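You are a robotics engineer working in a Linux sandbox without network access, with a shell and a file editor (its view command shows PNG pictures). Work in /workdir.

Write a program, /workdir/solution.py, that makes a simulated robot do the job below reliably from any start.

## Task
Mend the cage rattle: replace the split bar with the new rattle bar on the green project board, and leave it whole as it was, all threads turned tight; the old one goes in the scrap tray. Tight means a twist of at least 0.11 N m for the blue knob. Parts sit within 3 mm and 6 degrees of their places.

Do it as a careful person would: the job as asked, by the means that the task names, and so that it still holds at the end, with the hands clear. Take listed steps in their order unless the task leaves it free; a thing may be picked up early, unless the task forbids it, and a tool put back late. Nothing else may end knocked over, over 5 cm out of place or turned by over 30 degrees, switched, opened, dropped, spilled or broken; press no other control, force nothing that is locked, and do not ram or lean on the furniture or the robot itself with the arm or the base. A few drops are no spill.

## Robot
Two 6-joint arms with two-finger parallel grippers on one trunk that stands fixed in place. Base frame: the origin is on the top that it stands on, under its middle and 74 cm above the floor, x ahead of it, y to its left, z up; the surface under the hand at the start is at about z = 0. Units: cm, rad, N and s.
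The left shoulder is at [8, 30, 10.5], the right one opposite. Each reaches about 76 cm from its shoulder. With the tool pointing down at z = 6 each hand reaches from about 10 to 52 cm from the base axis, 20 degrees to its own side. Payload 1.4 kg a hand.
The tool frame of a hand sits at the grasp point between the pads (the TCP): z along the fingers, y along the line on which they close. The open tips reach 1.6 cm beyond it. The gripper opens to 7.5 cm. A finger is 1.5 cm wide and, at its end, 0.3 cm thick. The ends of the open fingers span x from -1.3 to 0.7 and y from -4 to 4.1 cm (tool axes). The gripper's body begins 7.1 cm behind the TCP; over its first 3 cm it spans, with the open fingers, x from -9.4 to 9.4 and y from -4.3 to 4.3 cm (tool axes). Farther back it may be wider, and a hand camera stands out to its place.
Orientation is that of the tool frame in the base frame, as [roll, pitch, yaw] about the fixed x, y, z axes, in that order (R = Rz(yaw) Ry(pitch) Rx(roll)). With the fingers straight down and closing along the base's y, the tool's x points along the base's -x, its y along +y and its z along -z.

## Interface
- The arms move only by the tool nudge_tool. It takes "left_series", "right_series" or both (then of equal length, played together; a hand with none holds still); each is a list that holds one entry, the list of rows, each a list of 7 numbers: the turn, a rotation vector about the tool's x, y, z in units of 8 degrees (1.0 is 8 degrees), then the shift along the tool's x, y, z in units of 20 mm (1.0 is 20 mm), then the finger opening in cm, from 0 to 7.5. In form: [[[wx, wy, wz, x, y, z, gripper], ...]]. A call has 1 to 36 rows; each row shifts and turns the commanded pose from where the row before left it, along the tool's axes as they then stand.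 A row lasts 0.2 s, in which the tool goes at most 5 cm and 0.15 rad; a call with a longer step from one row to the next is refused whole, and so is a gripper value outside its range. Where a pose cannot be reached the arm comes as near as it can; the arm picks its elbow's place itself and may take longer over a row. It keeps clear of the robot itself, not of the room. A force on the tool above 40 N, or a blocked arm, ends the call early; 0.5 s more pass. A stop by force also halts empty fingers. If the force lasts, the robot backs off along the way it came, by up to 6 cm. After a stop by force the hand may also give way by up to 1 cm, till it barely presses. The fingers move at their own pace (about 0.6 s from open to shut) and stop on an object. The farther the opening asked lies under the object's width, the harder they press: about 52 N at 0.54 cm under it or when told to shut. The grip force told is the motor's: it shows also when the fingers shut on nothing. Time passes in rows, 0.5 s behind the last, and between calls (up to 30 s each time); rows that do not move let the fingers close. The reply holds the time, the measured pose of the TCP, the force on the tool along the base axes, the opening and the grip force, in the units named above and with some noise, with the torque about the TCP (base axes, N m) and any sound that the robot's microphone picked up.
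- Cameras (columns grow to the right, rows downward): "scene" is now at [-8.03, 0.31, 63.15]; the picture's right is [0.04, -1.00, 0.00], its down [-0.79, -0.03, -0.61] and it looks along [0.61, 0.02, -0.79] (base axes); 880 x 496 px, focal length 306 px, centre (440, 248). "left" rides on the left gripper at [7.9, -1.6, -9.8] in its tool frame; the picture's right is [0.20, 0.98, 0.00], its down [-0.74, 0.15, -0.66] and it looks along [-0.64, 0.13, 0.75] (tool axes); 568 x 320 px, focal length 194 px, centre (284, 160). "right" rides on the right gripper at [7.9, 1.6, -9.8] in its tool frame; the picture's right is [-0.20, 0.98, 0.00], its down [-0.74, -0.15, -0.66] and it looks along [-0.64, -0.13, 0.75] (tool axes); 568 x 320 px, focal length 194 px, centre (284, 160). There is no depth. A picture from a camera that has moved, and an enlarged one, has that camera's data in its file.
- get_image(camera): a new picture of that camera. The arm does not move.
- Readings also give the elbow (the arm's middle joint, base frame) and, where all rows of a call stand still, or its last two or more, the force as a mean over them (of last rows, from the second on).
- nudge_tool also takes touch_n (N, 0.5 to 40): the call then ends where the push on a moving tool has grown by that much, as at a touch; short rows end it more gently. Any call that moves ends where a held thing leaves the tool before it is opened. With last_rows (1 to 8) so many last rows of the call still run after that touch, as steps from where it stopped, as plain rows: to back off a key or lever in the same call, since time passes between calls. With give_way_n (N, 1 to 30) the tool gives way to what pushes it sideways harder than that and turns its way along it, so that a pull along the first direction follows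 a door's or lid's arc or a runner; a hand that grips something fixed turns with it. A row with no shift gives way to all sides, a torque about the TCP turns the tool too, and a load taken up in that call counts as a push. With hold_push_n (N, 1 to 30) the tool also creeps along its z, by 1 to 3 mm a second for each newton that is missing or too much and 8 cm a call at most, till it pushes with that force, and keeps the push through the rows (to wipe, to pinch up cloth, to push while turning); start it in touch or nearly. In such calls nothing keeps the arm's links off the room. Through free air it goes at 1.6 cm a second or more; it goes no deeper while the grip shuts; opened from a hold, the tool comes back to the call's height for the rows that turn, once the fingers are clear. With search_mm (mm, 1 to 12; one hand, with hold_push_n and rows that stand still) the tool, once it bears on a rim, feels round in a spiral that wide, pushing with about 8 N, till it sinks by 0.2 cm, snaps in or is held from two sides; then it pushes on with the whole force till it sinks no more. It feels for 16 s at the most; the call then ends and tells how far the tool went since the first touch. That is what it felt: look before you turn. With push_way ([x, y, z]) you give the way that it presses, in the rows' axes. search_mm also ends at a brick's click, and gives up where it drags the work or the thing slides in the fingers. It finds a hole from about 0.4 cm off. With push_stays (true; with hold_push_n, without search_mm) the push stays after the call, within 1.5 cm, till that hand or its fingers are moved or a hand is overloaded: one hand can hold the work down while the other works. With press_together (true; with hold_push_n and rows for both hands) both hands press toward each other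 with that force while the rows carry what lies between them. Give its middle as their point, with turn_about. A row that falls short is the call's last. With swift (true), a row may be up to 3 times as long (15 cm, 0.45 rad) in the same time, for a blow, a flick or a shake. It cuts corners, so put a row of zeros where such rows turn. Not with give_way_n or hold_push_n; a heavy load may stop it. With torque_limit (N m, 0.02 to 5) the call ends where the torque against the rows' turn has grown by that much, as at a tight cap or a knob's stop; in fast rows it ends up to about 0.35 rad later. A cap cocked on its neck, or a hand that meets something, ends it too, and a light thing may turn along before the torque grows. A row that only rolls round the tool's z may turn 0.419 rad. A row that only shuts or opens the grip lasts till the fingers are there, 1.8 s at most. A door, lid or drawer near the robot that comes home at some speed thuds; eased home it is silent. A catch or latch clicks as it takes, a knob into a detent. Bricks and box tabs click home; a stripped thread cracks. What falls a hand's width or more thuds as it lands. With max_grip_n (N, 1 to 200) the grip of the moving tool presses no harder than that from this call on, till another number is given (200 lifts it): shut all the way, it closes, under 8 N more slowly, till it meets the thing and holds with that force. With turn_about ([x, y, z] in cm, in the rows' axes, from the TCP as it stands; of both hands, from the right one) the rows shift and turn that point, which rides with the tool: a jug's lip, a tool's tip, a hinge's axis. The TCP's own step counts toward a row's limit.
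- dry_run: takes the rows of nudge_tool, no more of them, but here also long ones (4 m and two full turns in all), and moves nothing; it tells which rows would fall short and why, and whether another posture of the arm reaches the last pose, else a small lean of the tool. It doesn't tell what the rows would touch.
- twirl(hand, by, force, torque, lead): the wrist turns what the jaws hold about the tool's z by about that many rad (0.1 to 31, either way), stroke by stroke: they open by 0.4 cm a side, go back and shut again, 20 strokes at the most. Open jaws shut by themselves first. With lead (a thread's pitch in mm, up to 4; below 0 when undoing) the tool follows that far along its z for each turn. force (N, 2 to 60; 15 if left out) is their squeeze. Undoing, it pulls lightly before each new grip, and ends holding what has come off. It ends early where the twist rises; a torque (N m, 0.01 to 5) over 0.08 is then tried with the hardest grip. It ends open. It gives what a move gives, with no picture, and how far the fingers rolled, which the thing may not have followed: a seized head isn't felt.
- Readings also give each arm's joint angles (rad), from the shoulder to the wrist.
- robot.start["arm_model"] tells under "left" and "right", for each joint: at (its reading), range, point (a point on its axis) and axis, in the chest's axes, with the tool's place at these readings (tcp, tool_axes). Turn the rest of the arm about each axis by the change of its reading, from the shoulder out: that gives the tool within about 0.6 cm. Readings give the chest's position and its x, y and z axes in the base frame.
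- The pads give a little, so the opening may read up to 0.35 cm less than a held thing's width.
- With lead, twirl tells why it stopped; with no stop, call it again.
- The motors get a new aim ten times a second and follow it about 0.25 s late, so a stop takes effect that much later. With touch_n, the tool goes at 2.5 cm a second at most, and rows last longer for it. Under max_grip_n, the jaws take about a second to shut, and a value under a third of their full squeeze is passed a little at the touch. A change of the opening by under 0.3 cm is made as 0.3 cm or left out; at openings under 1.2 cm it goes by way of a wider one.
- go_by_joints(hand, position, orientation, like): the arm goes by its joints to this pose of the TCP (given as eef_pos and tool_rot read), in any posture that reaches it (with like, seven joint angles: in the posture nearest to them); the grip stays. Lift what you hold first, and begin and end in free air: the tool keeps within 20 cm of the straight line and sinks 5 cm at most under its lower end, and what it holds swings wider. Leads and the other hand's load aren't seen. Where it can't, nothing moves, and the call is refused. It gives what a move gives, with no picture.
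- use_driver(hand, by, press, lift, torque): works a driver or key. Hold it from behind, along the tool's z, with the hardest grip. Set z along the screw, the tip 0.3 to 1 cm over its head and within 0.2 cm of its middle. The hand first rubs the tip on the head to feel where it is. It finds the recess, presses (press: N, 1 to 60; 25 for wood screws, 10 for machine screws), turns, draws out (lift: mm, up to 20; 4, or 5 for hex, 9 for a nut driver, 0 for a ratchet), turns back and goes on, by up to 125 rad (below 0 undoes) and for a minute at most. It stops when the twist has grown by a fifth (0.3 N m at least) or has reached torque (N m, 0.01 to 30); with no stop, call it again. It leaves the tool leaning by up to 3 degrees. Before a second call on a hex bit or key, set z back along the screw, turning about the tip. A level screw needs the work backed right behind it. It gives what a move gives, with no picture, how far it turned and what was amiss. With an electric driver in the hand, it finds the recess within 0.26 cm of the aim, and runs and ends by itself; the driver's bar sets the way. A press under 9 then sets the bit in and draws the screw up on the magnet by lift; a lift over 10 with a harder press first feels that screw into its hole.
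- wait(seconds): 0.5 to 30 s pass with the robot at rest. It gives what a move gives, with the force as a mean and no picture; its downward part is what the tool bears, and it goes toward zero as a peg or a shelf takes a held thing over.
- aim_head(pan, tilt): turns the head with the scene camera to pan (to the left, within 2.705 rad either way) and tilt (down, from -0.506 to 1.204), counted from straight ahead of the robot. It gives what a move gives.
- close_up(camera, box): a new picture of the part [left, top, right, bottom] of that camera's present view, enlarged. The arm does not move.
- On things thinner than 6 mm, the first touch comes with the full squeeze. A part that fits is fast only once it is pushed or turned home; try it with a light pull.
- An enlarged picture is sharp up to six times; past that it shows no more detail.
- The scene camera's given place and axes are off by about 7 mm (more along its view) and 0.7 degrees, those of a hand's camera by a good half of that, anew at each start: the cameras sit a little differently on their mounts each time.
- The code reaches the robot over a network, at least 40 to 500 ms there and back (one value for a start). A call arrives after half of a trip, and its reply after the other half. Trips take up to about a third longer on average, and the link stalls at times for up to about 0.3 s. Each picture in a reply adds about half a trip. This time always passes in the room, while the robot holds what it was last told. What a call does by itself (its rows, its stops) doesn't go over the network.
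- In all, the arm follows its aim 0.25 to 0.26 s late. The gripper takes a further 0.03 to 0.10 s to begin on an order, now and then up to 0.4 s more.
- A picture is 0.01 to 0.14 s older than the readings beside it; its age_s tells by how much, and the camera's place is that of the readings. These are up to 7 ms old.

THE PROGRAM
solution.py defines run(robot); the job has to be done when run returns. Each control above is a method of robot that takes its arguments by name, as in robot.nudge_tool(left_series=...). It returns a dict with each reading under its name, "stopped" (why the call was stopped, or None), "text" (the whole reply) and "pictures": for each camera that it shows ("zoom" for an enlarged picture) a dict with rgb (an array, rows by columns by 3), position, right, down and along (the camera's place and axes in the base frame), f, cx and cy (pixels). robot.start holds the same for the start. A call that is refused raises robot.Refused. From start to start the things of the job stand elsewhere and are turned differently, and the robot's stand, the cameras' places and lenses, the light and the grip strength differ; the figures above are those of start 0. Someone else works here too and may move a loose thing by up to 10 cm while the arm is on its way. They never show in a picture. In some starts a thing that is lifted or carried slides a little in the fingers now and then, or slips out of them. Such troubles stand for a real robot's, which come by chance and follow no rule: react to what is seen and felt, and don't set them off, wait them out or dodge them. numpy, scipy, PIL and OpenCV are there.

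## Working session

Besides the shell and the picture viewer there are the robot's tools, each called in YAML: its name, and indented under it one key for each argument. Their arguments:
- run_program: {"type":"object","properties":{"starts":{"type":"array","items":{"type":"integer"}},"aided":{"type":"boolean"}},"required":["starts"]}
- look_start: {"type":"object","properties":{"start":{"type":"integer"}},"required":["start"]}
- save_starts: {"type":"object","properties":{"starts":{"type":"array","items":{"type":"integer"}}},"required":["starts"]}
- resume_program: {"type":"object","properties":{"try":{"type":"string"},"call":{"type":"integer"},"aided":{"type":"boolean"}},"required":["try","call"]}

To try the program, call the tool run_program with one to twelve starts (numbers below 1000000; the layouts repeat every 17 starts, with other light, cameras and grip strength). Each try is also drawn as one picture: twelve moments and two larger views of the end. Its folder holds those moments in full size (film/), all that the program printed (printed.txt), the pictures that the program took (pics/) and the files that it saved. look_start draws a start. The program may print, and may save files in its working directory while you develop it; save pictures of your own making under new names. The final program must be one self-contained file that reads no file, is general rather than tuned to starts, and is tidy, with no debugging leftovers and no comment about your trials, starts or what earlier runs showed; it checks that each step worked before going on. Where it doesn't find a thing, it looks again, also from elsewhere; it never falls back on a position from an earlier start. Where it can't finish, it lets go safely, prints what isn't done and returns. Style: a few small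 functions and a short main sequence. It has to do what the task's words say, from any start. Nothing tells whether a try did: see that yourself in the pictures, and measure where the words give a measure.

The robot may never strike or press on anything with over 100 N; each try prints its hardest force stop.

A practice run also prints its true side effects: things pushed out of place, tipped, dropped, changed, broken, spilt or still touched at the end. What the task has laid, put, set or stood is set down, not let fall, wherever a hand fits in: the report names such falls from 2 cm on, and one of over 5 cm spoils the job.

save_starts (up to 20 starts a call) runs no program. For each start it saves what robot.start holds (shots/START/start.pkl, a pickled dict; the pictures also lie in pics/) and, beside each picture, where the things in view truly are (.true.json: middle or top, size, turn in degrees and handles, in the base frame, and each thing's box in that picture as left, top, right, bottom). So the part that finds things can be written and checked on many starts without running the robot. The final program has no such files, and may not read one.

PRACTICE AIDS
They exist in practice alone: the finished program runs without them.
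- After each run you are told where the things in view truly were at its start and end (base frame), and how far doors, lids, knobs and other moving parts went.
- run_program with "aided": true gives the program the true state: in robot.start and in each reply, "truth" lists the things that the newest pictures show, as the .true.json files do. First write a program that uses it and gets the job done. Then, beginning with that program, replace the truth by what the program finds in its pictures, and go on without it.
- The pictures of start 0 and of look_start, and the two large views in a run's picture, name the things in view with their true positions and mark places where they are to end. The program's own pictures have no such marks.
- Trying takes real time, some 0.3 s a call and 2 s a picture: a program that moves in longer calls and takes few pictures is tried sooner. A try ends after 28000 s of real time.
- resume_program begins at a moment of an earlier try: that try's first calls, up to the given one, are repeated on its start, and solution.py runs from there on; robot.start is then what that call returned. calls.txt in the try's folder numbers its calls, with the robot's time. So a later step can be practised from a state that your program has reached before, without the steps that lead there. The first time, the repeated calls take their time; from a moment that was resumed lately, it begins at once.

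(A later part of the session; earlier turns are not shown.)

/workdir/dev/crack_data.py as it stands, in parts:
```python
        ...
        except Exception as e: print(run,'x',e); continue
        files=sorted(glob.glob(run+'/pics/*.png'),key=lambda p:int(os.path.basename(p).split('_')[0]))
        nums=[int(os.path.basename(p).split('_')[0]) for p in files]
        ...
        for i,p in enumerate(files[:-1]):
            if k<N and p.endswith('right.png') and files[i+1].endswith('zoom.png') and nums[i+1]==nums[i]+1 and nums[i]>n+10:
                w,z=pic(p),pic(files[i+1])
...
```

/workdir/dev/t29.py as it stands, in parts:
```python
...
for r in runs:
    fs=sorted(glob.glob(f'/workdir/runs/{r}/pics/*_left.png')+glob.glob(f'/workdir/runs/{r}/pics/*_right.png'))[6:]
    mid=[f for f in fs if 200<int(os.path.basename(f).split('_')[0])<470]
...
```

View /workdir/dev/bars_069.png

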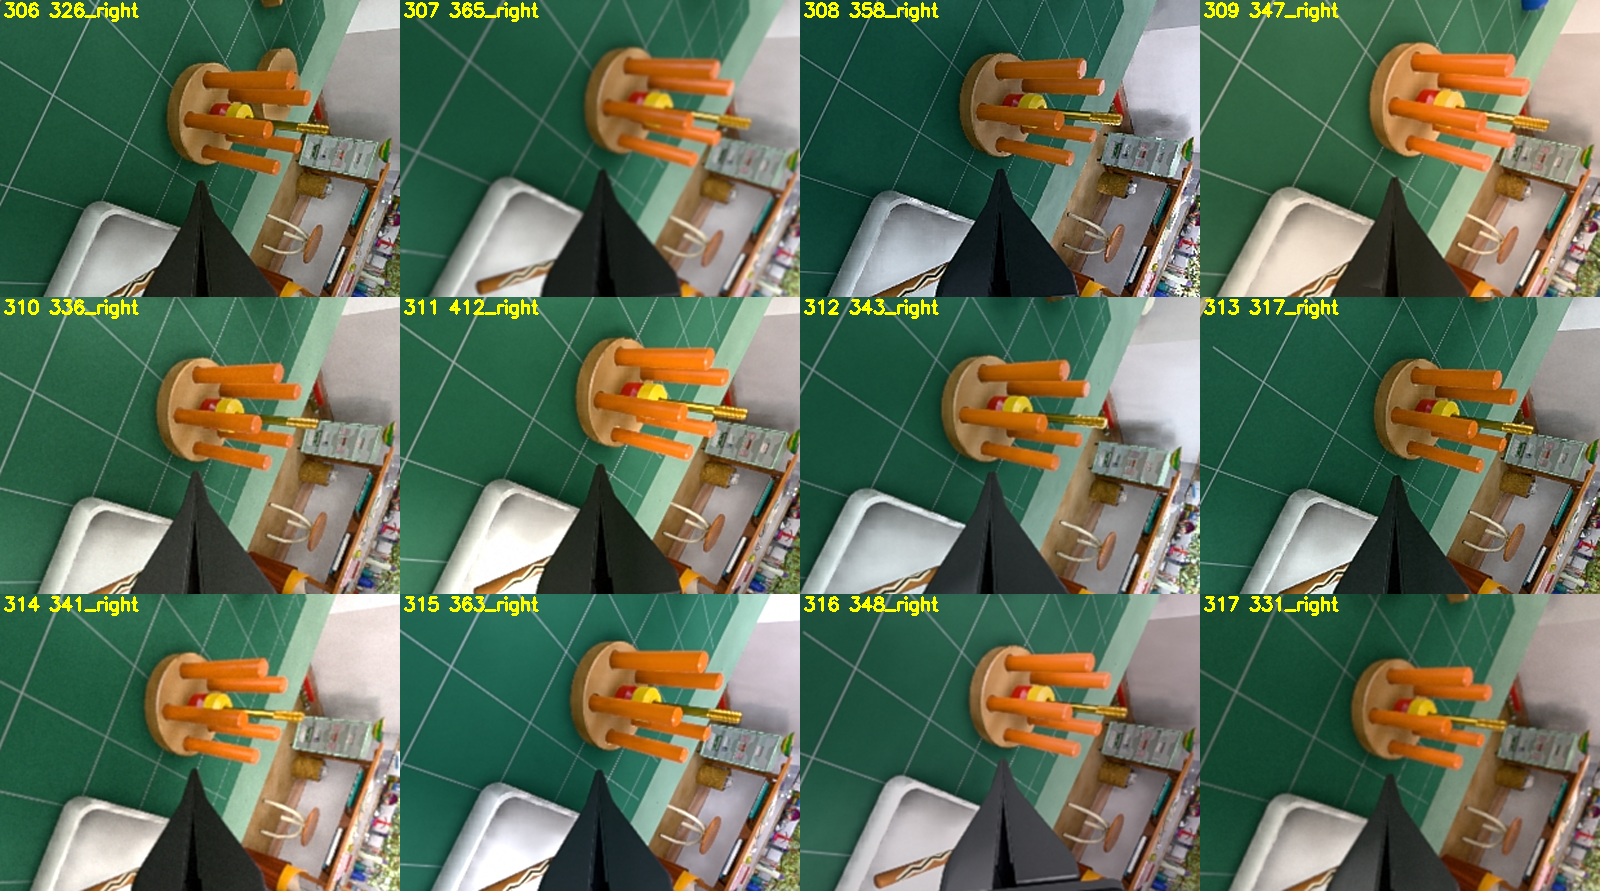

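run_program:
  starts: [323,324,325,326,327,329,331,333,340,343,352,356]

```text
start 323: the program ran to its end; ended at 999 s after 590 calls; force stops 0; side effects: none; picture: runs/070_start323/film.png
truly, at the start (base frame, cm): rattle bar middle [26.3, 3.6, 4.8], turned 90.0 degrees; rattle bar middle [26.3, 0.4, 4.8], turned 90.0 degrees; rattle bar middle [28.5, 15.0, 4.4], turned 90.0 degrees; rattle top middle [28.5, 2.0, 8.7], turned 90.0 degrees; blue knob middle [28.5, 2.0, 11.1], turned 90.0 degrees; rattle scrap top [28.5, -12.5, 1.2], turned 90.0 degrees; scrap tray middle [28.5, -12.5, 1.9], turned 90.0 degrees; rattle foot middle [28.5, 2.0, 5.7], turned 90.0 degrees; green project board middle [28.5, 2.0, 1.2], turned 90.0 degrees; pink t-shirt middle [13.9, 50.7, 3.2], its own corners (two of the hem, then the upper outer ends) [[24.1, 53.4, 0.2], [15.2, 54.9, 0.1], [6.6, 57.9, 0.3], [17.7, 41.4, 0.1]], the middle of its top edge [4.3, 47.3, 0.9], 23% lying open
truly, at the end (base frame, cm): red rattle ring middle [29.7, 1.6, 3.0], turned 86.0 degrees; rattle bar middle [27.6, 3.4, 4.8], turned 81.0 degrees; rattle bar middle [27.3, 0.3, 4.8], turned 82.0 degrees; rattle bar middle [30.2, -1.1, 4.8], turned 81.0 degrees; rattle top middle [29.6, 1.5, 8.7], turned 83.0 degrees; blue knob middle [29.6, 1.6, 11.1], turned 45.0 degrees; split bar middle [28.9, -12.3, 1.7], turned 127.0 degrees; rattle scrap top [28.9, -12.4, 1.2], turned 90.0 degrees; scrap tray middle [28.9, -12.4, 1.9], turned 90.0 degrees; pink t-shirt middle [13.9, 50.7, 3.2], its own corners (two of the hem, then the upper outer ends) [[24.1, 53.4, 0.2], [15.2, 54.9, 0.1], [6.6, 57.9, 0.3], [17.7, 41.4, 0.1]], the middle of its top edge [4.3, 47.3, 0.9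], 23% lying open; green project board middle [28.9, 2.1, 1.2], turned 90.0 degrees; rattle foot middle [29.6, 1.6, 5.7], turned 83.0 degrees
The knob has taken a twist of 0.15 N m.
The rattle is mended, its knob is tight and the split bar lies in the scrap tray.

start 324: the program ran to its end; ended at 1000 s after 637 calls; force stops 0; side effects: none; picture: runs/070_start324/film.png
truly, at the start (base frame, cm): rattle bar middle [31.3, -1.4, 4.8], turned 90.0 degrees; rattle bar middle [31.3, -4.6, 4.8], turned 90.0 degrees; rattle bar middle [33.5, 10.0, 4.4], turned 90.0 degrees; rattle top middle [33.5, -3.0, 8.7], turned 90.0 degrees; blue knob middle [33.5, -3.0, 11.1], turned 90.0 degrees; split bar middle [36.2, -3.0, 4.8], turned 90.0 degrees; rattle scrap top [33.5, -17.5, 1.2], turned 90.0 degrees; scrap tray middle [33.5, -17.5, 1.9], turned 90.0 degrees; pink t-shirt middle [18.9, 45.7, 3.2], its own corners (two of the hem, then the upper outer ends) [[29.1, 48.4, 0.2], [20.2, 49.9, 0.1], [11.6, 52.9, 0.3], [22.7, 36.4, 0.1]], the middle of its top edge [9.3, 42.3, 0.9], 23% lying open; rattle foot middle [33.5, -3.0, 5.7], turned 90.0 degrees; green project board middle [33.5, -3.0, 1.2], turned 90.0 degrees
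truly, at the end (base frame, cm): red rattle ring middle [33.9, -3.4, 3.0], turned 86.0 degrees; rattle bar middle [34.9, -0.9, 4.8], turned 85.0 degrees; rattle bar middle [31.8, -1.7, 4.8], turned 86.0 degrees; rattle bar middle [31.6, -4.8, 4.8], turned 92.0 degrees; rattle bar middle [34.6, -6.0, 4.8], turned 86.0 degrees; rattle top middle [33.9, -3.4, 8.7], turned 87.0 degrees; blue knob middle [33.9, -3.4, 11.1], turned 167.0 degrees; split bar middle [33.3, -17.6, 1.7], turned 114.0 degrees; rattle scrap top [33.5, -17.6, 1.2], turned 90.0 degrees; scrap tray middle [33.5, -17.6, 1.9], turned 90.0 degrees; pink t-shirt middle [18.9, 45.7, 3.2], its own corners (two of the hem, then the upper outer ends) [[29.1, 48.4, 0.2], [20.2, 49.9, 0.1], [11.6, 52.9, 0.3], [22.7, 36.4, 0.1]], the middle of its top edge [9.3, 42.3, 0.9], 23% lying open; rattle foot middle [33.9, -3.4, 5.7], turned 86.0 degrees; green project board middle [33.6, -3.1, 1.2], turned 90.0 degrees
The knob has taken a twist of 0.24 N m.
The rattle is mended, its knob is tight and the split bar lies in the scrap tray.

start 325: the program ran to its end; ended at 1034 s after 595 calls; force stops 0; side effects: none; picture: runs/070_start325/film.png
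truly, at the start (base frame, cm): red rattle ring middle [38.5, 2.0, 3.0], turned 90.0 degrees; rattle bar middle [36.3, 3.6, 4.8], turned 90.0 degrees; rattle bar middle [36.3, 0.4, 4.8], turned 90.0 degrees; rattle bar middle [38.5, 15.0, 4.4], turned 90.0 degrees; rattle top middle [38.5, 2.0, 8.7], turned 90.0 degrees; blue knob middle [38.5, 2.0, 11.1], turned 90.0 degrees; rattle scrap top [38.5, -12.5, 1.2], turned 90.0 degrees; scrap tray middle [38.5, -12.5, 1.9], turned 90.0 degrees; pink t-shirt middle [23.9, 50.7, 3.2], its own corners (two of the hem, then the upper outer ends) [[34.1, 53.4, 0.2], [25.2, 54.9, 0.1], [16.6, 57.9, 0.3], [27.7, 41.4, 0.1]], the middle of its top edge [14.3, 47.3, 0.9], 23% lying open; rattle foot middle [38.5, 2.0, 5.7], turned 90.0 degrees; green project board middle [38.5, 2.0, 1.2], turned 90.0 degrees
truly, at the end (base frame, cm): red rattle ring middle [39.5, 1.9, 3.0], turned 91.0 degrees; yellow rattle ring middle [39.5, 1.9, 4.5], turned 91.0 degrees; rattle bar middle [40.3, 4.5, 4.8], turned 95.0 degrees; rattle bar middle [37.3, 3.5, 4.8], turned 90.0 degrees; rattle bar middle [37.4, 0.3, 4.8], turned 94.0 degrees; rattle bar middle [40.4, -0.6, 4.8], turned 92.0 degrees; rattle top middle [39.5, 1.9, 8.7], turned 90.0 degrees; blue knob middle [39.5, 1.9, 11.1], turned 135.0 degrees; split bar middle [38.8, -12.7, 1.7], turned 118.0 degrees; rattle scrap top [39.0, -12.6, 1.2], turned 90.0 degrees; scrap tray middle [39.0, -12.6, 1.9], turned 90.0 degrees; pink t-shirt middle [23.9, 50.7, 3.2], its own corners (two of the hem, then the upper outer ends) [[34.1, 53.4, 0.2], [25.2, 54.9, 0.1], [16.6, 57.9, 0.3], [27.7, 41.4, 0.1]], the middle of its top edge [14.3, 47.3, 0.9], 23% lying open; rattle foot middle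 [39.5, 1.9, 5.7], turned 91.0 degrees; green project board middle [39.0, 1.9, 1.2], turned 90.0 degrees
The knob has taken a twist of 0.23 N m.
The rattle is mended, its knob is tight and the split bar lies in the scrap tray.

start 326: the program ran to its end; ended at 940 s after 584 calls; force stops 0; side effects: none; picture: runs/070_start326/film.png
truly, at the start (base frame, cm): rattle bar middle [26.3, 3.6, 4.8], turned 90.0 degrees; rattle bar middle [26.3, 0.4, 4.8], turned 90.0 degrees; rattle bar middle [28.5, 15.0, 4.4], turned 90.0 degrees; rattle top middle [28.5, 2.0, 8.7], turned 90.0 degrees; blue knob middle [28.5, 2.0, 11.1], turned 90.0 degrees; rattle scrap top [28.5, -12.5, 1.2], turned 90.0 degrees; scrap tray middle [28.5, -12.5, 1.9], turned 90.0 degrees; rattle foot middle [28.5, 2.0, 5.7], turned 90.0 degrees; green project board middle [28.5, 2.0, 1.2], turned 90.0 degrees; pink t-shirt middle [13.9, 50.7, 3.2], its own corners (two of the hem, then the upper outer ends) [[24.1, 53.4, 0.2], [15.2, 54.9, 0.1], [6.6, 57.9, 0.3], [17.7, 41.4, 0.1]], the middle of its top edge [4.3, 47.3, 0.9], 23% lying open
truly, at the end (base frame, cm): red rattle ring middle [28.8, 1.8, 3.0], turned 90.0 degrees; rattle bar middle [26.6, 3.5, 4.8], turned 88.0 degrees; rattle bar middle [26.6, 0.3, 4.8], turned 89.0 degrees; rattle bar middle [29.6, -0.7, 4.8], turned 88.0 degrees; rattle top middle [28.7, 1.8, 8.7], turned 90.0 degrees; blue knob middle [28.8, 1.9, 11.1], turned 115.0 degrees; split bar middle [28.3, -12.8, 1.7], turned 125.0 degrees; rattle scrap top [28.6, -12.6, 1.2], turned 90.0 degrees; scrap tray middle [28.6, -12.6, 1.9], turned 90.0 degrees; pink t-shirt middle [13.9, 50.7, 3.2], its own corners (two of the hem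, then the upper outer ends) [[24.1, 53.4, 0.2], [15.2, 54.9, 0.1], [6.6, 57.9, 0.3], [17.7, 41.4, 0.1]], the middle of its top edge [4.3, 47.3, 0.9], 23% lying open; rattle foot middle [28.8, 1.9, 5.7], turned 90.0 degrees; green project board middle [28.6, 1.9, 1.2], turned 90.0 degrees
The knob has taken a twist of 0.23 N m.
The rattle is mended, its knob is tight and the split bar lies in the scrap tray.

start 327: the program ran to its end; ended at 1090 s after 601 calls; force stops 0; side effects: none; picture: runs/070_start327/film.png
truly, at the start (base frame, cm): rattle bar middle [31.3, -1.4, 4.8], turned 90.0 degrees; rattle bar middle [31.3, -4.6, 4.8], turned 90.0 degrees; rattle bar middle [33.5, 10.0, 4.4], turned 90.0 degrees; rattle top middle [33.5, -3.0, 8.7], turned 90.0 degrees; blue knob middle [33.5, -3.0, 11.1], turned 90.0 degrees; rattle scrap top [33.5, -17.5, 1.2], turned 90.0 degrees; scrap tray middle [33.5, -17.5, 1.9], turned 90.0 degrees; pink t-shirt middle [18.9, 45.7, 3.2], its own corners (two of the hem, then the upper outer ends) [[29.1, 48.4, 0.2], [20.2, 49.9, 0.1], [11.6, 52.9, 0.3], [22.7, 36.4, 0.1]], the middle of its top edge [9.3, 42.3, 0.9], 23% lying open; rattle foot middle [33.5, -3.0, 5.7], turned 90.0 degrees; green project board middle [33.5, -3.0, 1.2], turned 90.0 degrees
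truly, at the end (base frame, cm): red rattle ring middle [34.2, -3.2, 3.0], turned 89.0 degrees; rattle bar middle [35.2, -0.7, 4.8], turned 87.0 degrees; rattle bar middle [32.1, -1.6, 4.8], turned 86.0 degrees; rattle bar middle [32.0, -4.8, 4.8], turned 86.0 degrees; rattle bar middle [35.0, -5.9, 4.8], turned 86.0 degrees; rattle top middle [34.3, -3.3, 8.7], turned 88.0 degrees; blue knob middle [34.3, -3.2, 11.1], turned 118.0 degrees; split bar middle [33.5, -17.7, 1.7], turned 116.0 degrees; rattle scrap top [33.8, -17.6, 1.2], turned 90.0 degrees; scrap tray middle [33.8, -17.6, 1.9], turned 90.0 degrees; pink t-shirt middle [18.9, 45.7, 3.2], its own corners (two of the hem, then the upper outer ends) [[29.1, 48.4, 0.2], [20.2, 49.9, 0.1], [11.6, 52.9, 0.3], [22.7, 36.4, 0.1]], the middle of its top edge [9.3, 42.3, 0.9], 23% lying open; rattle foot middle [34.3, -3.2, 5.7], turned 88.0 degrees; green project board middle [33.8, -3.1, 1.2], turned 90.0 degrees
The knob has taken a twist of 0.20 N m.
The rattle is mended, its knob is tight and the split bar lies in the scrap tray.

start 329: the program ran to its end; ended at 1159 s after 692 calls; force stops 0; side effects: none; picture: runs/070_start329/film.png
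truly, at the start (base frame, cm): rattle bar middle [31.3, -1.4, 4.8], turned 90.0 degrees; rattle bar middle [31.3, -4.6, 4.8], turned 90.0 degrees; rattle bar middle [33.5, 10.0, 4.4], turned 90.0 degrees; rattle top middle [33.5, -3.0, 8.7], turned 90.0 degrees; blue knob middle [33.5, -3.0, 11.1], turned 90.0 degrees; rattle scrap top [33.5, -17.5, 1.2], turned 90.0 degrees; scrap tray middle [33.5, -17.5, 1.9], turned 90.0 degrees; pink t-shirt middle [18.9, 45.7, 3.2], its own corners (two of the hem, then the upper outer ends) [[29.1, 48.4, 0.2], [20.2, 49.9, 0.1], [11.6, 52.9, 0.3], [22.7, 36.4, 0.1]], the middle of its top edge [9.3, 42.3, 0.9], 23% lying open; rattle foot middle [33.5, -3.0, 5.7], turned 90.0 degrees; green project board middle [33.5, -3.0, 1.2], turned 90.0 degrees
truly, at the end (base frame, cm): red rattle ring middle [34.4, -3.2, 3.0], turned 90.0 degrees; rattle bar middle [35.2, -0.7, 4.8], turned 87.0 degrees; rattle bar middle [32.2, -1.7, 4.8], turned 86.0 degrees; rattle bar middle [32.3, -4.9, 4.8], turned 89.0 degrees; rattle bar middle [35.3, -5.8, 4.8], turned 89.0 degrees; rattle top middle [34.4, -3.3, 8.7], turned 91.0 degrees; blue knob middle [34.4, -3.2, 11.1], turned 128.0 degrees; split bar middle [33.6, -17.4, 1.7], turned 114.0 degrees; rattle scrap top [33.8, -17.4, 1.2], turned 90.0 degrees; scrap tray middle [33.8, -17.4, 1.9], turned 90.0 degrees; pink t-shirt middle [18.9, 45.7, 3.2], its own corners (two of the hem, then the upper outer ends) [[29.1, 48.4, 0.2], [20.2, 49.9, 0.1], [11.6, 52.9, 0.3], [22.7, 36.4, 0.1]], the middle of its top edge [9.3, 42.3, 0.9], 23% lying open; rattle foot middle [34.4, -3.2, 5.7], turned 91.0 degrees; green project board middle [33.8, -2.9, 1.2], turned 90.0 degrees
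The knob has taken a twist of 0.20 N m.
The rattle is mended, its knob is tight and the split bar lies in the scrap tray.

start 331: the program ran to its end; ended at 1308 s after 650 calls; force stops 0; side effects: none; picture: runs/070_start331/film.png
truly, at the start (base frame, cm): red rattle ring middle [33.5, -3.0, 3.0], turned 90.0 degrees; rattle bar middle [31.3, -1.4, 4.8], turned 90.0 degrees; rattle bar middle [31.3, -4.6, 4.8], turned 90.0 degrees; rattle bar middle [33.5, 10.0, 4.4], turned 90.0 degrees; rattle top middle [33.5, -3.0, 8.7], turned 90.0 degrees; blue knob middle [33.5, -3.0, 11.1], turned 90.0 degrees; rattle scrap top [33.5, -17.5, 1.2], turned 90.0 degrees; scrap tray middle [33.5, -17.5, 1.9], turned 90.0 degrees; pink t-shirt middle [18.9, 45.7, 3.2], its own corners (two of the hem, then the upper outer ends) [[29.1, 48.4, 0.2], [20.2, 49.9, 0.1], [11.6, 52.9, 0.3], [22.7, 36.4, 0.1]], the middle of its top edge [9.3, 42.3, 0.9], 23% lying open; rattle foot middle [33.5, -3.0, 5.7], turned 90.0 degrees; green project board middle [33.5, -3.0, 1.2], turned 90.0 degrees
truly, at the end (base frame, cm): red rattle ring middle [34.1, -3.3, 3.0], turned 88.0 degrees; rattle bar middle [35.0, -0.7, 4.8], turned 89.0 degrees; rattle bar middle [31.9, -1.6, 4.8], turned 88.0 degrees; rattle bar middle [31.8, -4.7, 4.8], turned 89.0 degrees; rattle bar middle [34.7, -5.9, 4.8], turned 88.0 degrees; rattle top middle [34.0, -3.3, 8.7], turned 87.0 degrees; blue knob middle [34.0, -3.2, 11.1], turned 143.0 degrees; split bar middle [33.3, -17.8, 1.7], turned 114.0 degrees; rattle scrap top [33.7, -17.6, 1.2], turned 90.0 degrees; scrap tray middle [33.7, -17.6, 1.9], turned 90.0 degrees; pink t-shirt middle [18.9, 45.7, 3.2], its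 own corners (two of the hem, then the upper outer ends) [[29.1, 48.4, 0.2], [20.2, 49.9, 0.1], [11.6, 52.9, 0.3], [22.7, 36.4, 0.1]], the middle of its top edge [9.3, 42.3, 0.9], 23% lying open; rattle foot middle [34.0, -3.2, 5.7], turned 88.0 degrees; green project board middle [33.7, -3.1, 1.2], turned 90.0 degrees
While trying to take the knob off: the left arm was stopped on its way (stopped in row 16 (left hand): the held thing left the tool; the commanded pose is now the measured one).
The knob has taken a twist of 0.24 N m.
The rattle is mended, its knob is tight and the split bar lies in the scrap tray.

start 333: the program ran to its end; ended at 1043 s after 619 calls; force stops 0; side effects: none; picture: runs/070_start333/film.png
truly, at the start (base frame, cm): rattle bar middle [31.3, -1.4, 4.8], turned 90.0 degrees; rattle bar middle [31.3, -4.6, 4.8], turned 90.0 degrees; rattle bar middle [33.5, 10.0, 4.4], turned 90.0 degrees; rattle top middle [33.5, -3.0, 8.7], turned 90.0 degrees; blue knob middle [33.5, -3.0, 11.1], turned 90.0 degrees; rattle scrap top [33.5, -17.5, 1.2], turned 90.0 degrees; scrap tray middle [33.5, -17.5, 1.9], turned 90.0 degrees; pink t-shirt middle [18.9, 45.7, 3.2], its own corners (two of the hem, then the upper outer ends) [[29.1, 48.4, 0.2], [20.2, 49.9, 0.1], [11.6, 52.9, 0.3], [22.7, 36.4, 0.1]], the middle of its top edge [9.3, 42.3, 0.9], 23% lying open; rattle foot middle [33.5, -3.0, 5.7], turned 90.0 degrees; green project board middle [33.5, -3.0, 1.2], turned 90.0 degrees
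truly, at the end (base frame, cm): red rattle ring middle [34.5, -3.3, 3.0], turned 86.0 degrees; rattle bar middle [35.6, -0.8, 4.8], turned 89.0 degrees; rattle bar middle [32.5, -1.5, 4.8], turned 86.0 degrees; rattle bar middle [32.2, -4.7, 4.8], turned 85.0 degrees; rattle bar middle [35.1, -5.9, 4.8], turned 86.0 degrees; rattle top middle [34.5, -3.3, 8.7], turned 85.0 degrees; blue knob middle [34.5, -3.3, 11.1], turned 141.0 degrees; split bar middle [33.3, -17.8, 1.7], turned 116.0 degrees; rattle scrap top [33.9, -17.6, 1.2], turned 90.0 degrees; scrap tray middle [33.9, -17.6, 1.9], turned 90.0 degrees; pink t-shirt middle [18.9, 45.7, 3.2], its own corners (two of the hem, then the upper outer ends) [[29.1, 48.4, 0.2], [20.2, 49.9, 0.1], [11.6, 52.9, 0.3], [22.7, 36.4, 0.1]], the middle of its top edge [9.3, 42.3, 0.9], 23% lying open; rattle foot middle [34.5, -3.3, 5.7], turned 86.0 degrees; green project board middle [33.9, -3.1, 1.2], turned 90.0 degrees
The knob has taken a twist of 0.22 N m.
The rattle is mended, its knob is tight and the split bar lies in the scrap tray.

start 340: the program ran to its end; ended at 998 s after 624 calls; force stops 0; side effects: none; picture: runs/070_start340/film.png
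truly, at the start (base frame, cm): rattle bar middle [26.3, 3.6, 4.8], turned 90.0 degrees; rattle bar middle [26.3, 0.4, 4.8], turned 90.0 degrees; rattle bar middle [28.5, 15.0, 4.4], turned 90.0 degrees; rattle top middle [28.5, 2.0, 8.7], turned 90.0 degrees; blue knob middle [28.5, 2.0, 11.1], turned 90.0 degrees; rattle scrap top [28.5, -12.5, 1.2], turned 90.0 degrees; scrap tray middle [28.5, -12.5, 1.9], turned 90.0 degrees; rattle foot middle [28.5, 2.0, 5.7], turned 90.0 degrees; green project board middle [28.5, 2.0, 1.2], turned 90.0 degrees; pink t-shirt middle [13.9, 50.7, 3.2], its own corners (two of the hem, then the upper outer ends) [[24.1, 53.4, 0.2], [15.2, 54.9, 0.1], [6.6, 57.9, 0.3], [17.7, 41.4, 0.1]], the middle of its top edge [4.3, 47.3, 0.9], 23% lying open
truly, at the end (base frame, cm): red rattle ring middle [29.7, 1.6, 3.0], turned 85.0 degrees; rattle bar middle [27.6, 3.3, 4.8], turned 86.0 degrees; rattle bar middle [27.3, 0.2, 4.8], turned 88.0 degrees; rattle bar middle [30.2, -1.1, 4.8], turned 86.0 degrees; rattle top middle [29.6, 1.5, 8.7], turned 85.0 degrees; blue knob middle [29.6, 1.6, 11.1], turned 93.0 degrees; split bar middle [28.1, -13.1, 1.7], turned 128.0 degrees; rattle scrap top [28.9, -12.6, 1.2], turned 90.0 degrees; scrap tray middle [28.9, -12.6, 1.9], turned 90.0 degrees; pink t-shirt middle [13.9, 50.7, 3.2], its own corners (two of the hem, then the upper outer ends) [[24.1, 53.4, 0.2], [15.2, 54.9, 0.1], [6.6, 57.9, 0.3], [17.7, 41.4, 0.1]], the middle of its top edge [4.3, 47.3, 0.9], 23% lying open; rattle foot middle [29.7, 1.6, 5.7], turned 85.0 degrees; green project board middle [28.9, 1.9, 1.2], turned 90.0 degrees
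The knob has taken a twist of 0.22 N m.
The rattle is mended, its knob is tight and the split bar lies in the scrap tray.

start 343: the program ran to its end; ended at 1208 s after 679 calls; force stops 0; side effects: none; picture: runs/070_start343/film.png
truly, at the start (base frame, cm): rattle bar middle [26.3, 3.6, 4.8], turned 90.0 degrees; rattle bar middle [26.3, 0.4, 4.8], turned 90.0 degrees; rattle bar middle [28.5, 15.0, 4.4], turned 90.0 degrees; rattle top middle [28.5, 2.0, 8.7], turned 90.0 degrees; blue knob middle [28.5, 2.0, 11.1], turned 90.0 degrees; rattle scrap top [28.5, -12.5, 1.2], turned 90.0 degrees; scrap tray middle [28.5, -12.5, 1.9], turned 90.0 degrees; rattle foot middle [28.5, 2.0, 5.7], turned 90.0 degrees; green project board middle [28.5, 2.0, 1.2], turned 90.0 degrees; pink t-shirt middle [13.9, 50.7, 3.2], its own corners (two of the hem, then the upper outer ends) [[24.1, 53.4, 0.2], [15.2, 54.9, 0.1], [6.6, 57.9, 0.3], [17.7, 41.4, 0.1]], the middle of its top edge [4.3, 47.3, 0.9], 23% lying open
truly, at the end (base frame, cm): red rattle ring middle [28.7, 2.0, 3.0], turned 86.0 degrees; rattle bar middle [26.7, 3.7, 4.8], turned 85.0 degrees; rattle bar middle [26.5, 0.6, 4.8], turned 86.0 degrees; rattle bar middle [29.4, -0.6, 4.8], turned 89.0 degrees; rattle top middle [28.7, 2.0, 8.7], turned 85.0 degrees; blue knob middle [28.7, 2.0, 11.1], turned -41.0 degrees; split bar middle [28.3, -12.8, 1.7], turned 129.0 degrees; rattle scrap top [28.6, -12.5, 1.2], turned 90.0 degrees; scrap tray middle [28.6, -12.5, 1.9], turned 90.0 degrees; pink t-shirt middle [13.9, 50.7, 3.2], its own corners (two of the hem, then the upper outer ends) [[24.1, 53.4, 0.2], [15.2, 54.9, 0.1], [6.6, 57.9, 0.3], [17.7, 41.4, 0.1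]], the middle of its top edge [4.3, 47.3, 0.9], 23% lying open; rattle foot middle [28.7, 2.0, 5.7], turned 86.0 degrees; green project board middle [28.5, 2.0, 1.2], turned 90.0 degrees
While trying to screw the knob on tight: the left arm was stopped on its way (stopped in row 5 (left hand): the held thing left the tool; the commanded pose is now the measured one).
The knob has taken a twist of 0.20 N m.
The rattle is mended, its knob is tight and the split bar lies in the scrap tray.

start 352: the program ran to its end; ended at 1006 s after 634 calls; force stops 0; side effects: none; picture: runs/070_start352/film.png
truly, at the start (base frame, cm): rattle bar middle [39.3, 4.6, 4.8], turned 90.0 degrees; rattle bar middle [36.3, 3.6, 4.8], turned 90.0 degrees; rattle bar middle [36.3, 0.4, 4.8], turned 90.0 degrees; rattle bar middle [38.5, 15.0, 4.4], turned 90.0 degrees; rattle top middle [38.5, 2.0, 8.7], turned 90.0 degrees; blue knob middle [38.5, 2.0, 11.1], turned 90.0 degrees; rattle scrap top [38.5, -12.5, 1.2], turned 90.0 degrees; scrap tray middle [38.5, -12.5, 1.9], turned 90.0 degrees; pink t-shirt middle [23.9, 50.7, 3.2], its own corners (two of the hem, then the upper outer ends) [[34.1, 53.4, 0.2], [25.2, 54.9, 0.1], [16.6, 57.9, 0.3], [27.7, 41.4, 0.1]], the middle of its top edge [14.3, 47.3, 0.9], 23% lying open; rattle foot middle [38.5, 2.0, 5.7], turned 90.0 degrees; green project board middle [38.5, 2.0, 1.2], turned 90.0 degrees
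truly, at the end (base frame, cm): red rattle ring middle [39.0, 2.0, 3.0], turned 90.0 degrees; yellow rattle ring middle [39.0, 2.0, 4.5], turned 90.0 degrees; rattle bar middle [39.9, 4.6, 4.8], turned 90.0 degrees; rattle bar middle [36.9, 3.5, 4.8], turned 88.0 degrees; rattle bar middle [36.9, 0.4, 4.8], turned 88.0 degrees; rattle bar middle [39.9, -0.6, 4.8], turned 88.0 degrees; rattle top middle [39.1, 2.0, 8.7], turned 91.0 degrees; blue knob middle [39.1, 2.0, 11.1], turned 131.0 degrees; split bar middle [38.3, -12.7, 1.7], turned 118.0 degrees; rattle scrap top [38.5, -12.5, 1.2], turned 90.0 degrees; scrap tray middle [38.5, -12.5, 1.9], turned 90.0 degrees; pink t-shirt middle [23.9, 50.7, 3.2], its own corners (two of the hem, then the upper outer ends) [[34.1, 53.4, 0.2], [25.2, 54.9, 0.1], [16.6, 57.9, 0.3], [27.7, 41.4, 0.1]], the middle of its top edge [14.3, 47.3, 0.9], 23% lying open; rattle foot middle [39.1, 2.0, 5.7], turned 90.0 degrees; green project board middle [38.5, 2.0, 1.2], turned 90.0 degrees
The knob has taken a twist of 0.21 N m.
The rattle is mended, its knob is tight and the split bar lies in the scrap tray.

start 356: the program ran to its end; ended at 1319 s after 650 calls; force stops 0; side effects: none; picture: runs/070_start356/film.png
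truly, at the start (base frame, cm): red rattle ring middle [38.5, 2.0, 3.0], turned 90.0 degrees; rattle bar middle [36.3, 3.6, 4.8], turned 90.0 degrees; rattle bar middle [36.3, 0.4, 4.8], turned 90.0 degrees; rattle bar middle [38.5, 15.0, 4.4], turned 90.0 degrees; rattle top middle [38.5, 2.0, 8.7], turned 90.0 degrees; blue knob middle [38.5, 2.0, 11.1], turned 90.0 degrees; rattle scrap top [38.5, -12.5, 1.2], turned 90.0 degrees; scrap tray middle [38.5, -12.5, 1.9], turned 90.0 degrees; pink t-shirt middle [23.9, 50.7, 3.2], its own corners (two of the hem, then the upper outer ends) [[34.1, 53.4, 0.2], [25.2, 54.9, 0.1], [16.6, 57.9, 0.3], [27.7, 41.4, 0.1]], the middle of its top edge [14.3, 47.3, 0.9], 23% lying open; rattle foot middle [38.5, 2.0, 5.7], turned 90.0 degrees; green project board middle [38.5, 2.0, 1.2], turned 90.0 degrees
truly, at the end (base frame, cm): red rattle ring middle [40.2, 1.5, 3.0], turned 89.0 degrees; yellow rattle ring middle [40.2, 1.5, 4.5], turned 89.0 degrees; rattle bar middle [41.2, 4.0, 4.8], turned 86.0 degrees; rattle bar middle [38.1, 3.2, 4.8], turned 87.0 degrees; rattle bar middle [37.9, 0.1, 4.8], turned 84.0 degrees; rattle bar middle [40.8, -1.1, 4.8], turned 86.0 degrees; rattle top middle [40.2, 1.4, 8.7], turned 86.0 degrees; blue knob middle [40.2, 1.5, 11.1], turned 149.0 degrees; split bar middle [38.9, -12.5, 1.7], turned 119.0 degrees; rattle scrap top [39.2, -12.5, 1.2], turned 90.0 degrees; scrap tray middle [39.2, -12.5, 1.9], turned 90.0 degrees; pink t-shirt middle [23.9, 50.7, 3.2], its own corners (two of the hem, then the upper outer ends) [[34.1, 53.4, 0.2], [25.2, 54.9, 0.1], [16.6, 57.9, 0.3], [27.7, 41.4, 0.1]], the middle of its top edge [14.3, 47.3, 0.9], 23% lying open; green project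 board middle [39.2, 2.0, 1.2], turned 90.0 degrees; rattle foot middle [40.2, 1.5, 5.7], turned 86.0 degrees
The knob has taken a twist of 0.16 N m.
The rattle is mended, its knob is tight and the split bar lies in the scrap tray.
```

```bash
cd /workdir; cmp solution.py runs/069_start306/solution.py && cmp solution.py runs/070_start356/solution.py && echo same; grep -h "twist of" runs/069_*/printed.txt runs/070_*/printed.txt | awk '{print $8}' | sort | uniq -c | tr '\n' ';'; echo; grep -c "While" runs/069_*/printed.txt runs/070_*/printed.txt | grep -v ":0"; python3 - <<'E'
import glob,cv2,numpy as np,os
num=lambda f:int(os.path.basename(f).split('_')[0])
ims=[]
for d in sorted(glob.glob('runs/070_start*')):
    fs=sorted(glob.glob(d+'/pics/*.png'),key=num)
    idx=[i for i,f in enumerate(fs) if f.endswith('zoom.png') and i>1 and fs[i-1].endswith('_right.png') and fs[i-2].endswith('_left.png') and num(fs[i-1])-num(fs[i-2])==1 and cv2.imread(f).shape[1]<700]
    f=next(f for f in fs[idx[-1]+1:] if f.endswith('_right.png'))
    a=cv2.resize(cv2.imread(f)[20:170,230:430],(240,200),interpolation=cv2.INTER_CUBIC)
    b=cv2.resize(cv2.imread(fs[-1])[:,280:],(250,200),interpolation=cv2.INTER_AREA)
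    im=np.hstack([a,b]); cv2.putText(im,d[-3:],(3,16),0,0.6,(0,255,255),2); ims.append(im)
cv2.imwrite('dev/ends_070.png',np.vstack([np.hstack(ims[i:i+3]) for i in range(0,12,3)]))
E
```

```text
same
      1 0.15;      1 0.16;      2 0.19;      4 0.20;      4 0.21;      5 0.22;      3 0.23;      4 0.24;
runs/069_start306/printed.txt:1
runs/069_start311/printed.txt:3
runs/069_start312/printed.txt:1
runs/070_start331/printed.txt:1
runs/070_start343/printed.txt:1
```

View /workdir/dev/ends_070.png

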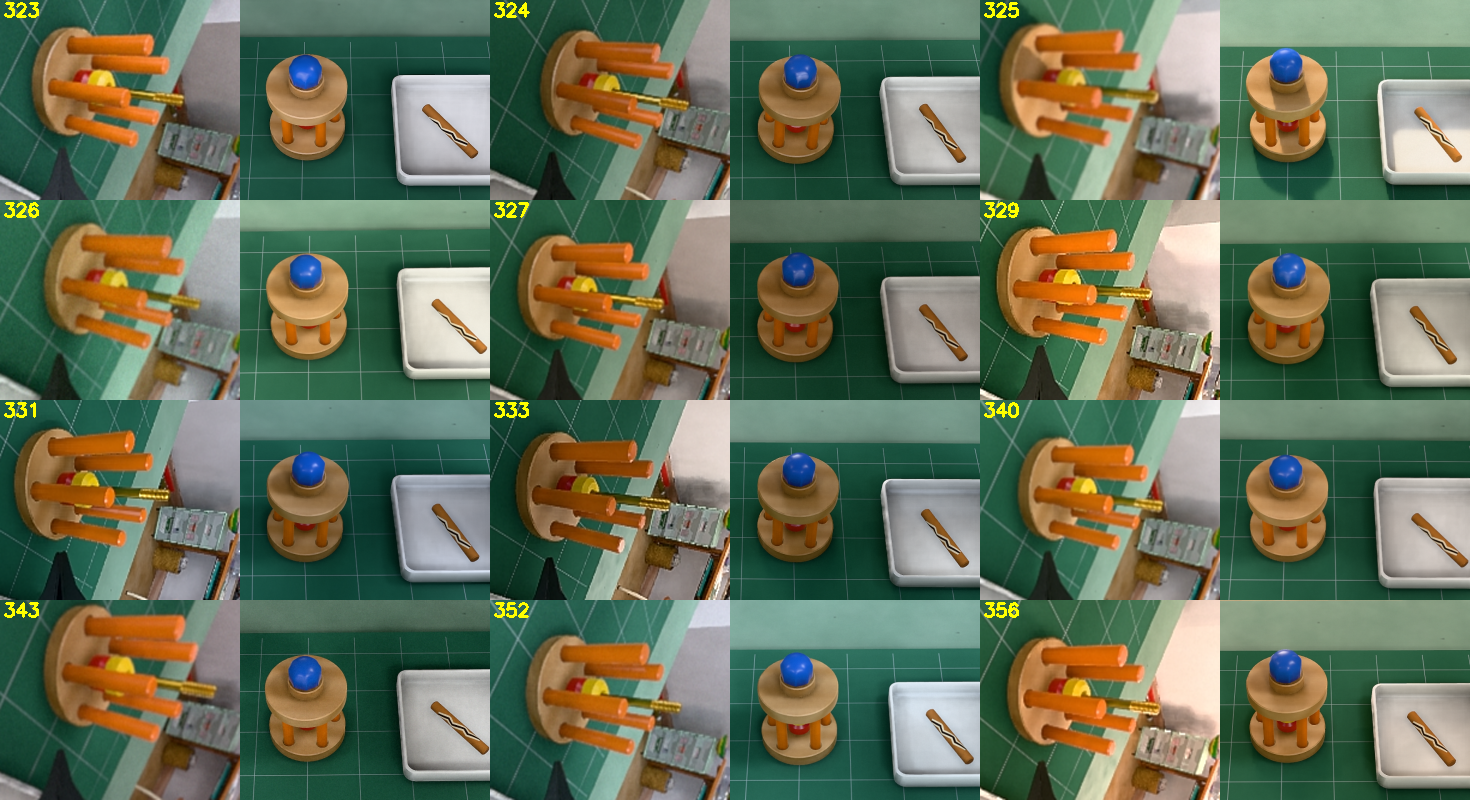

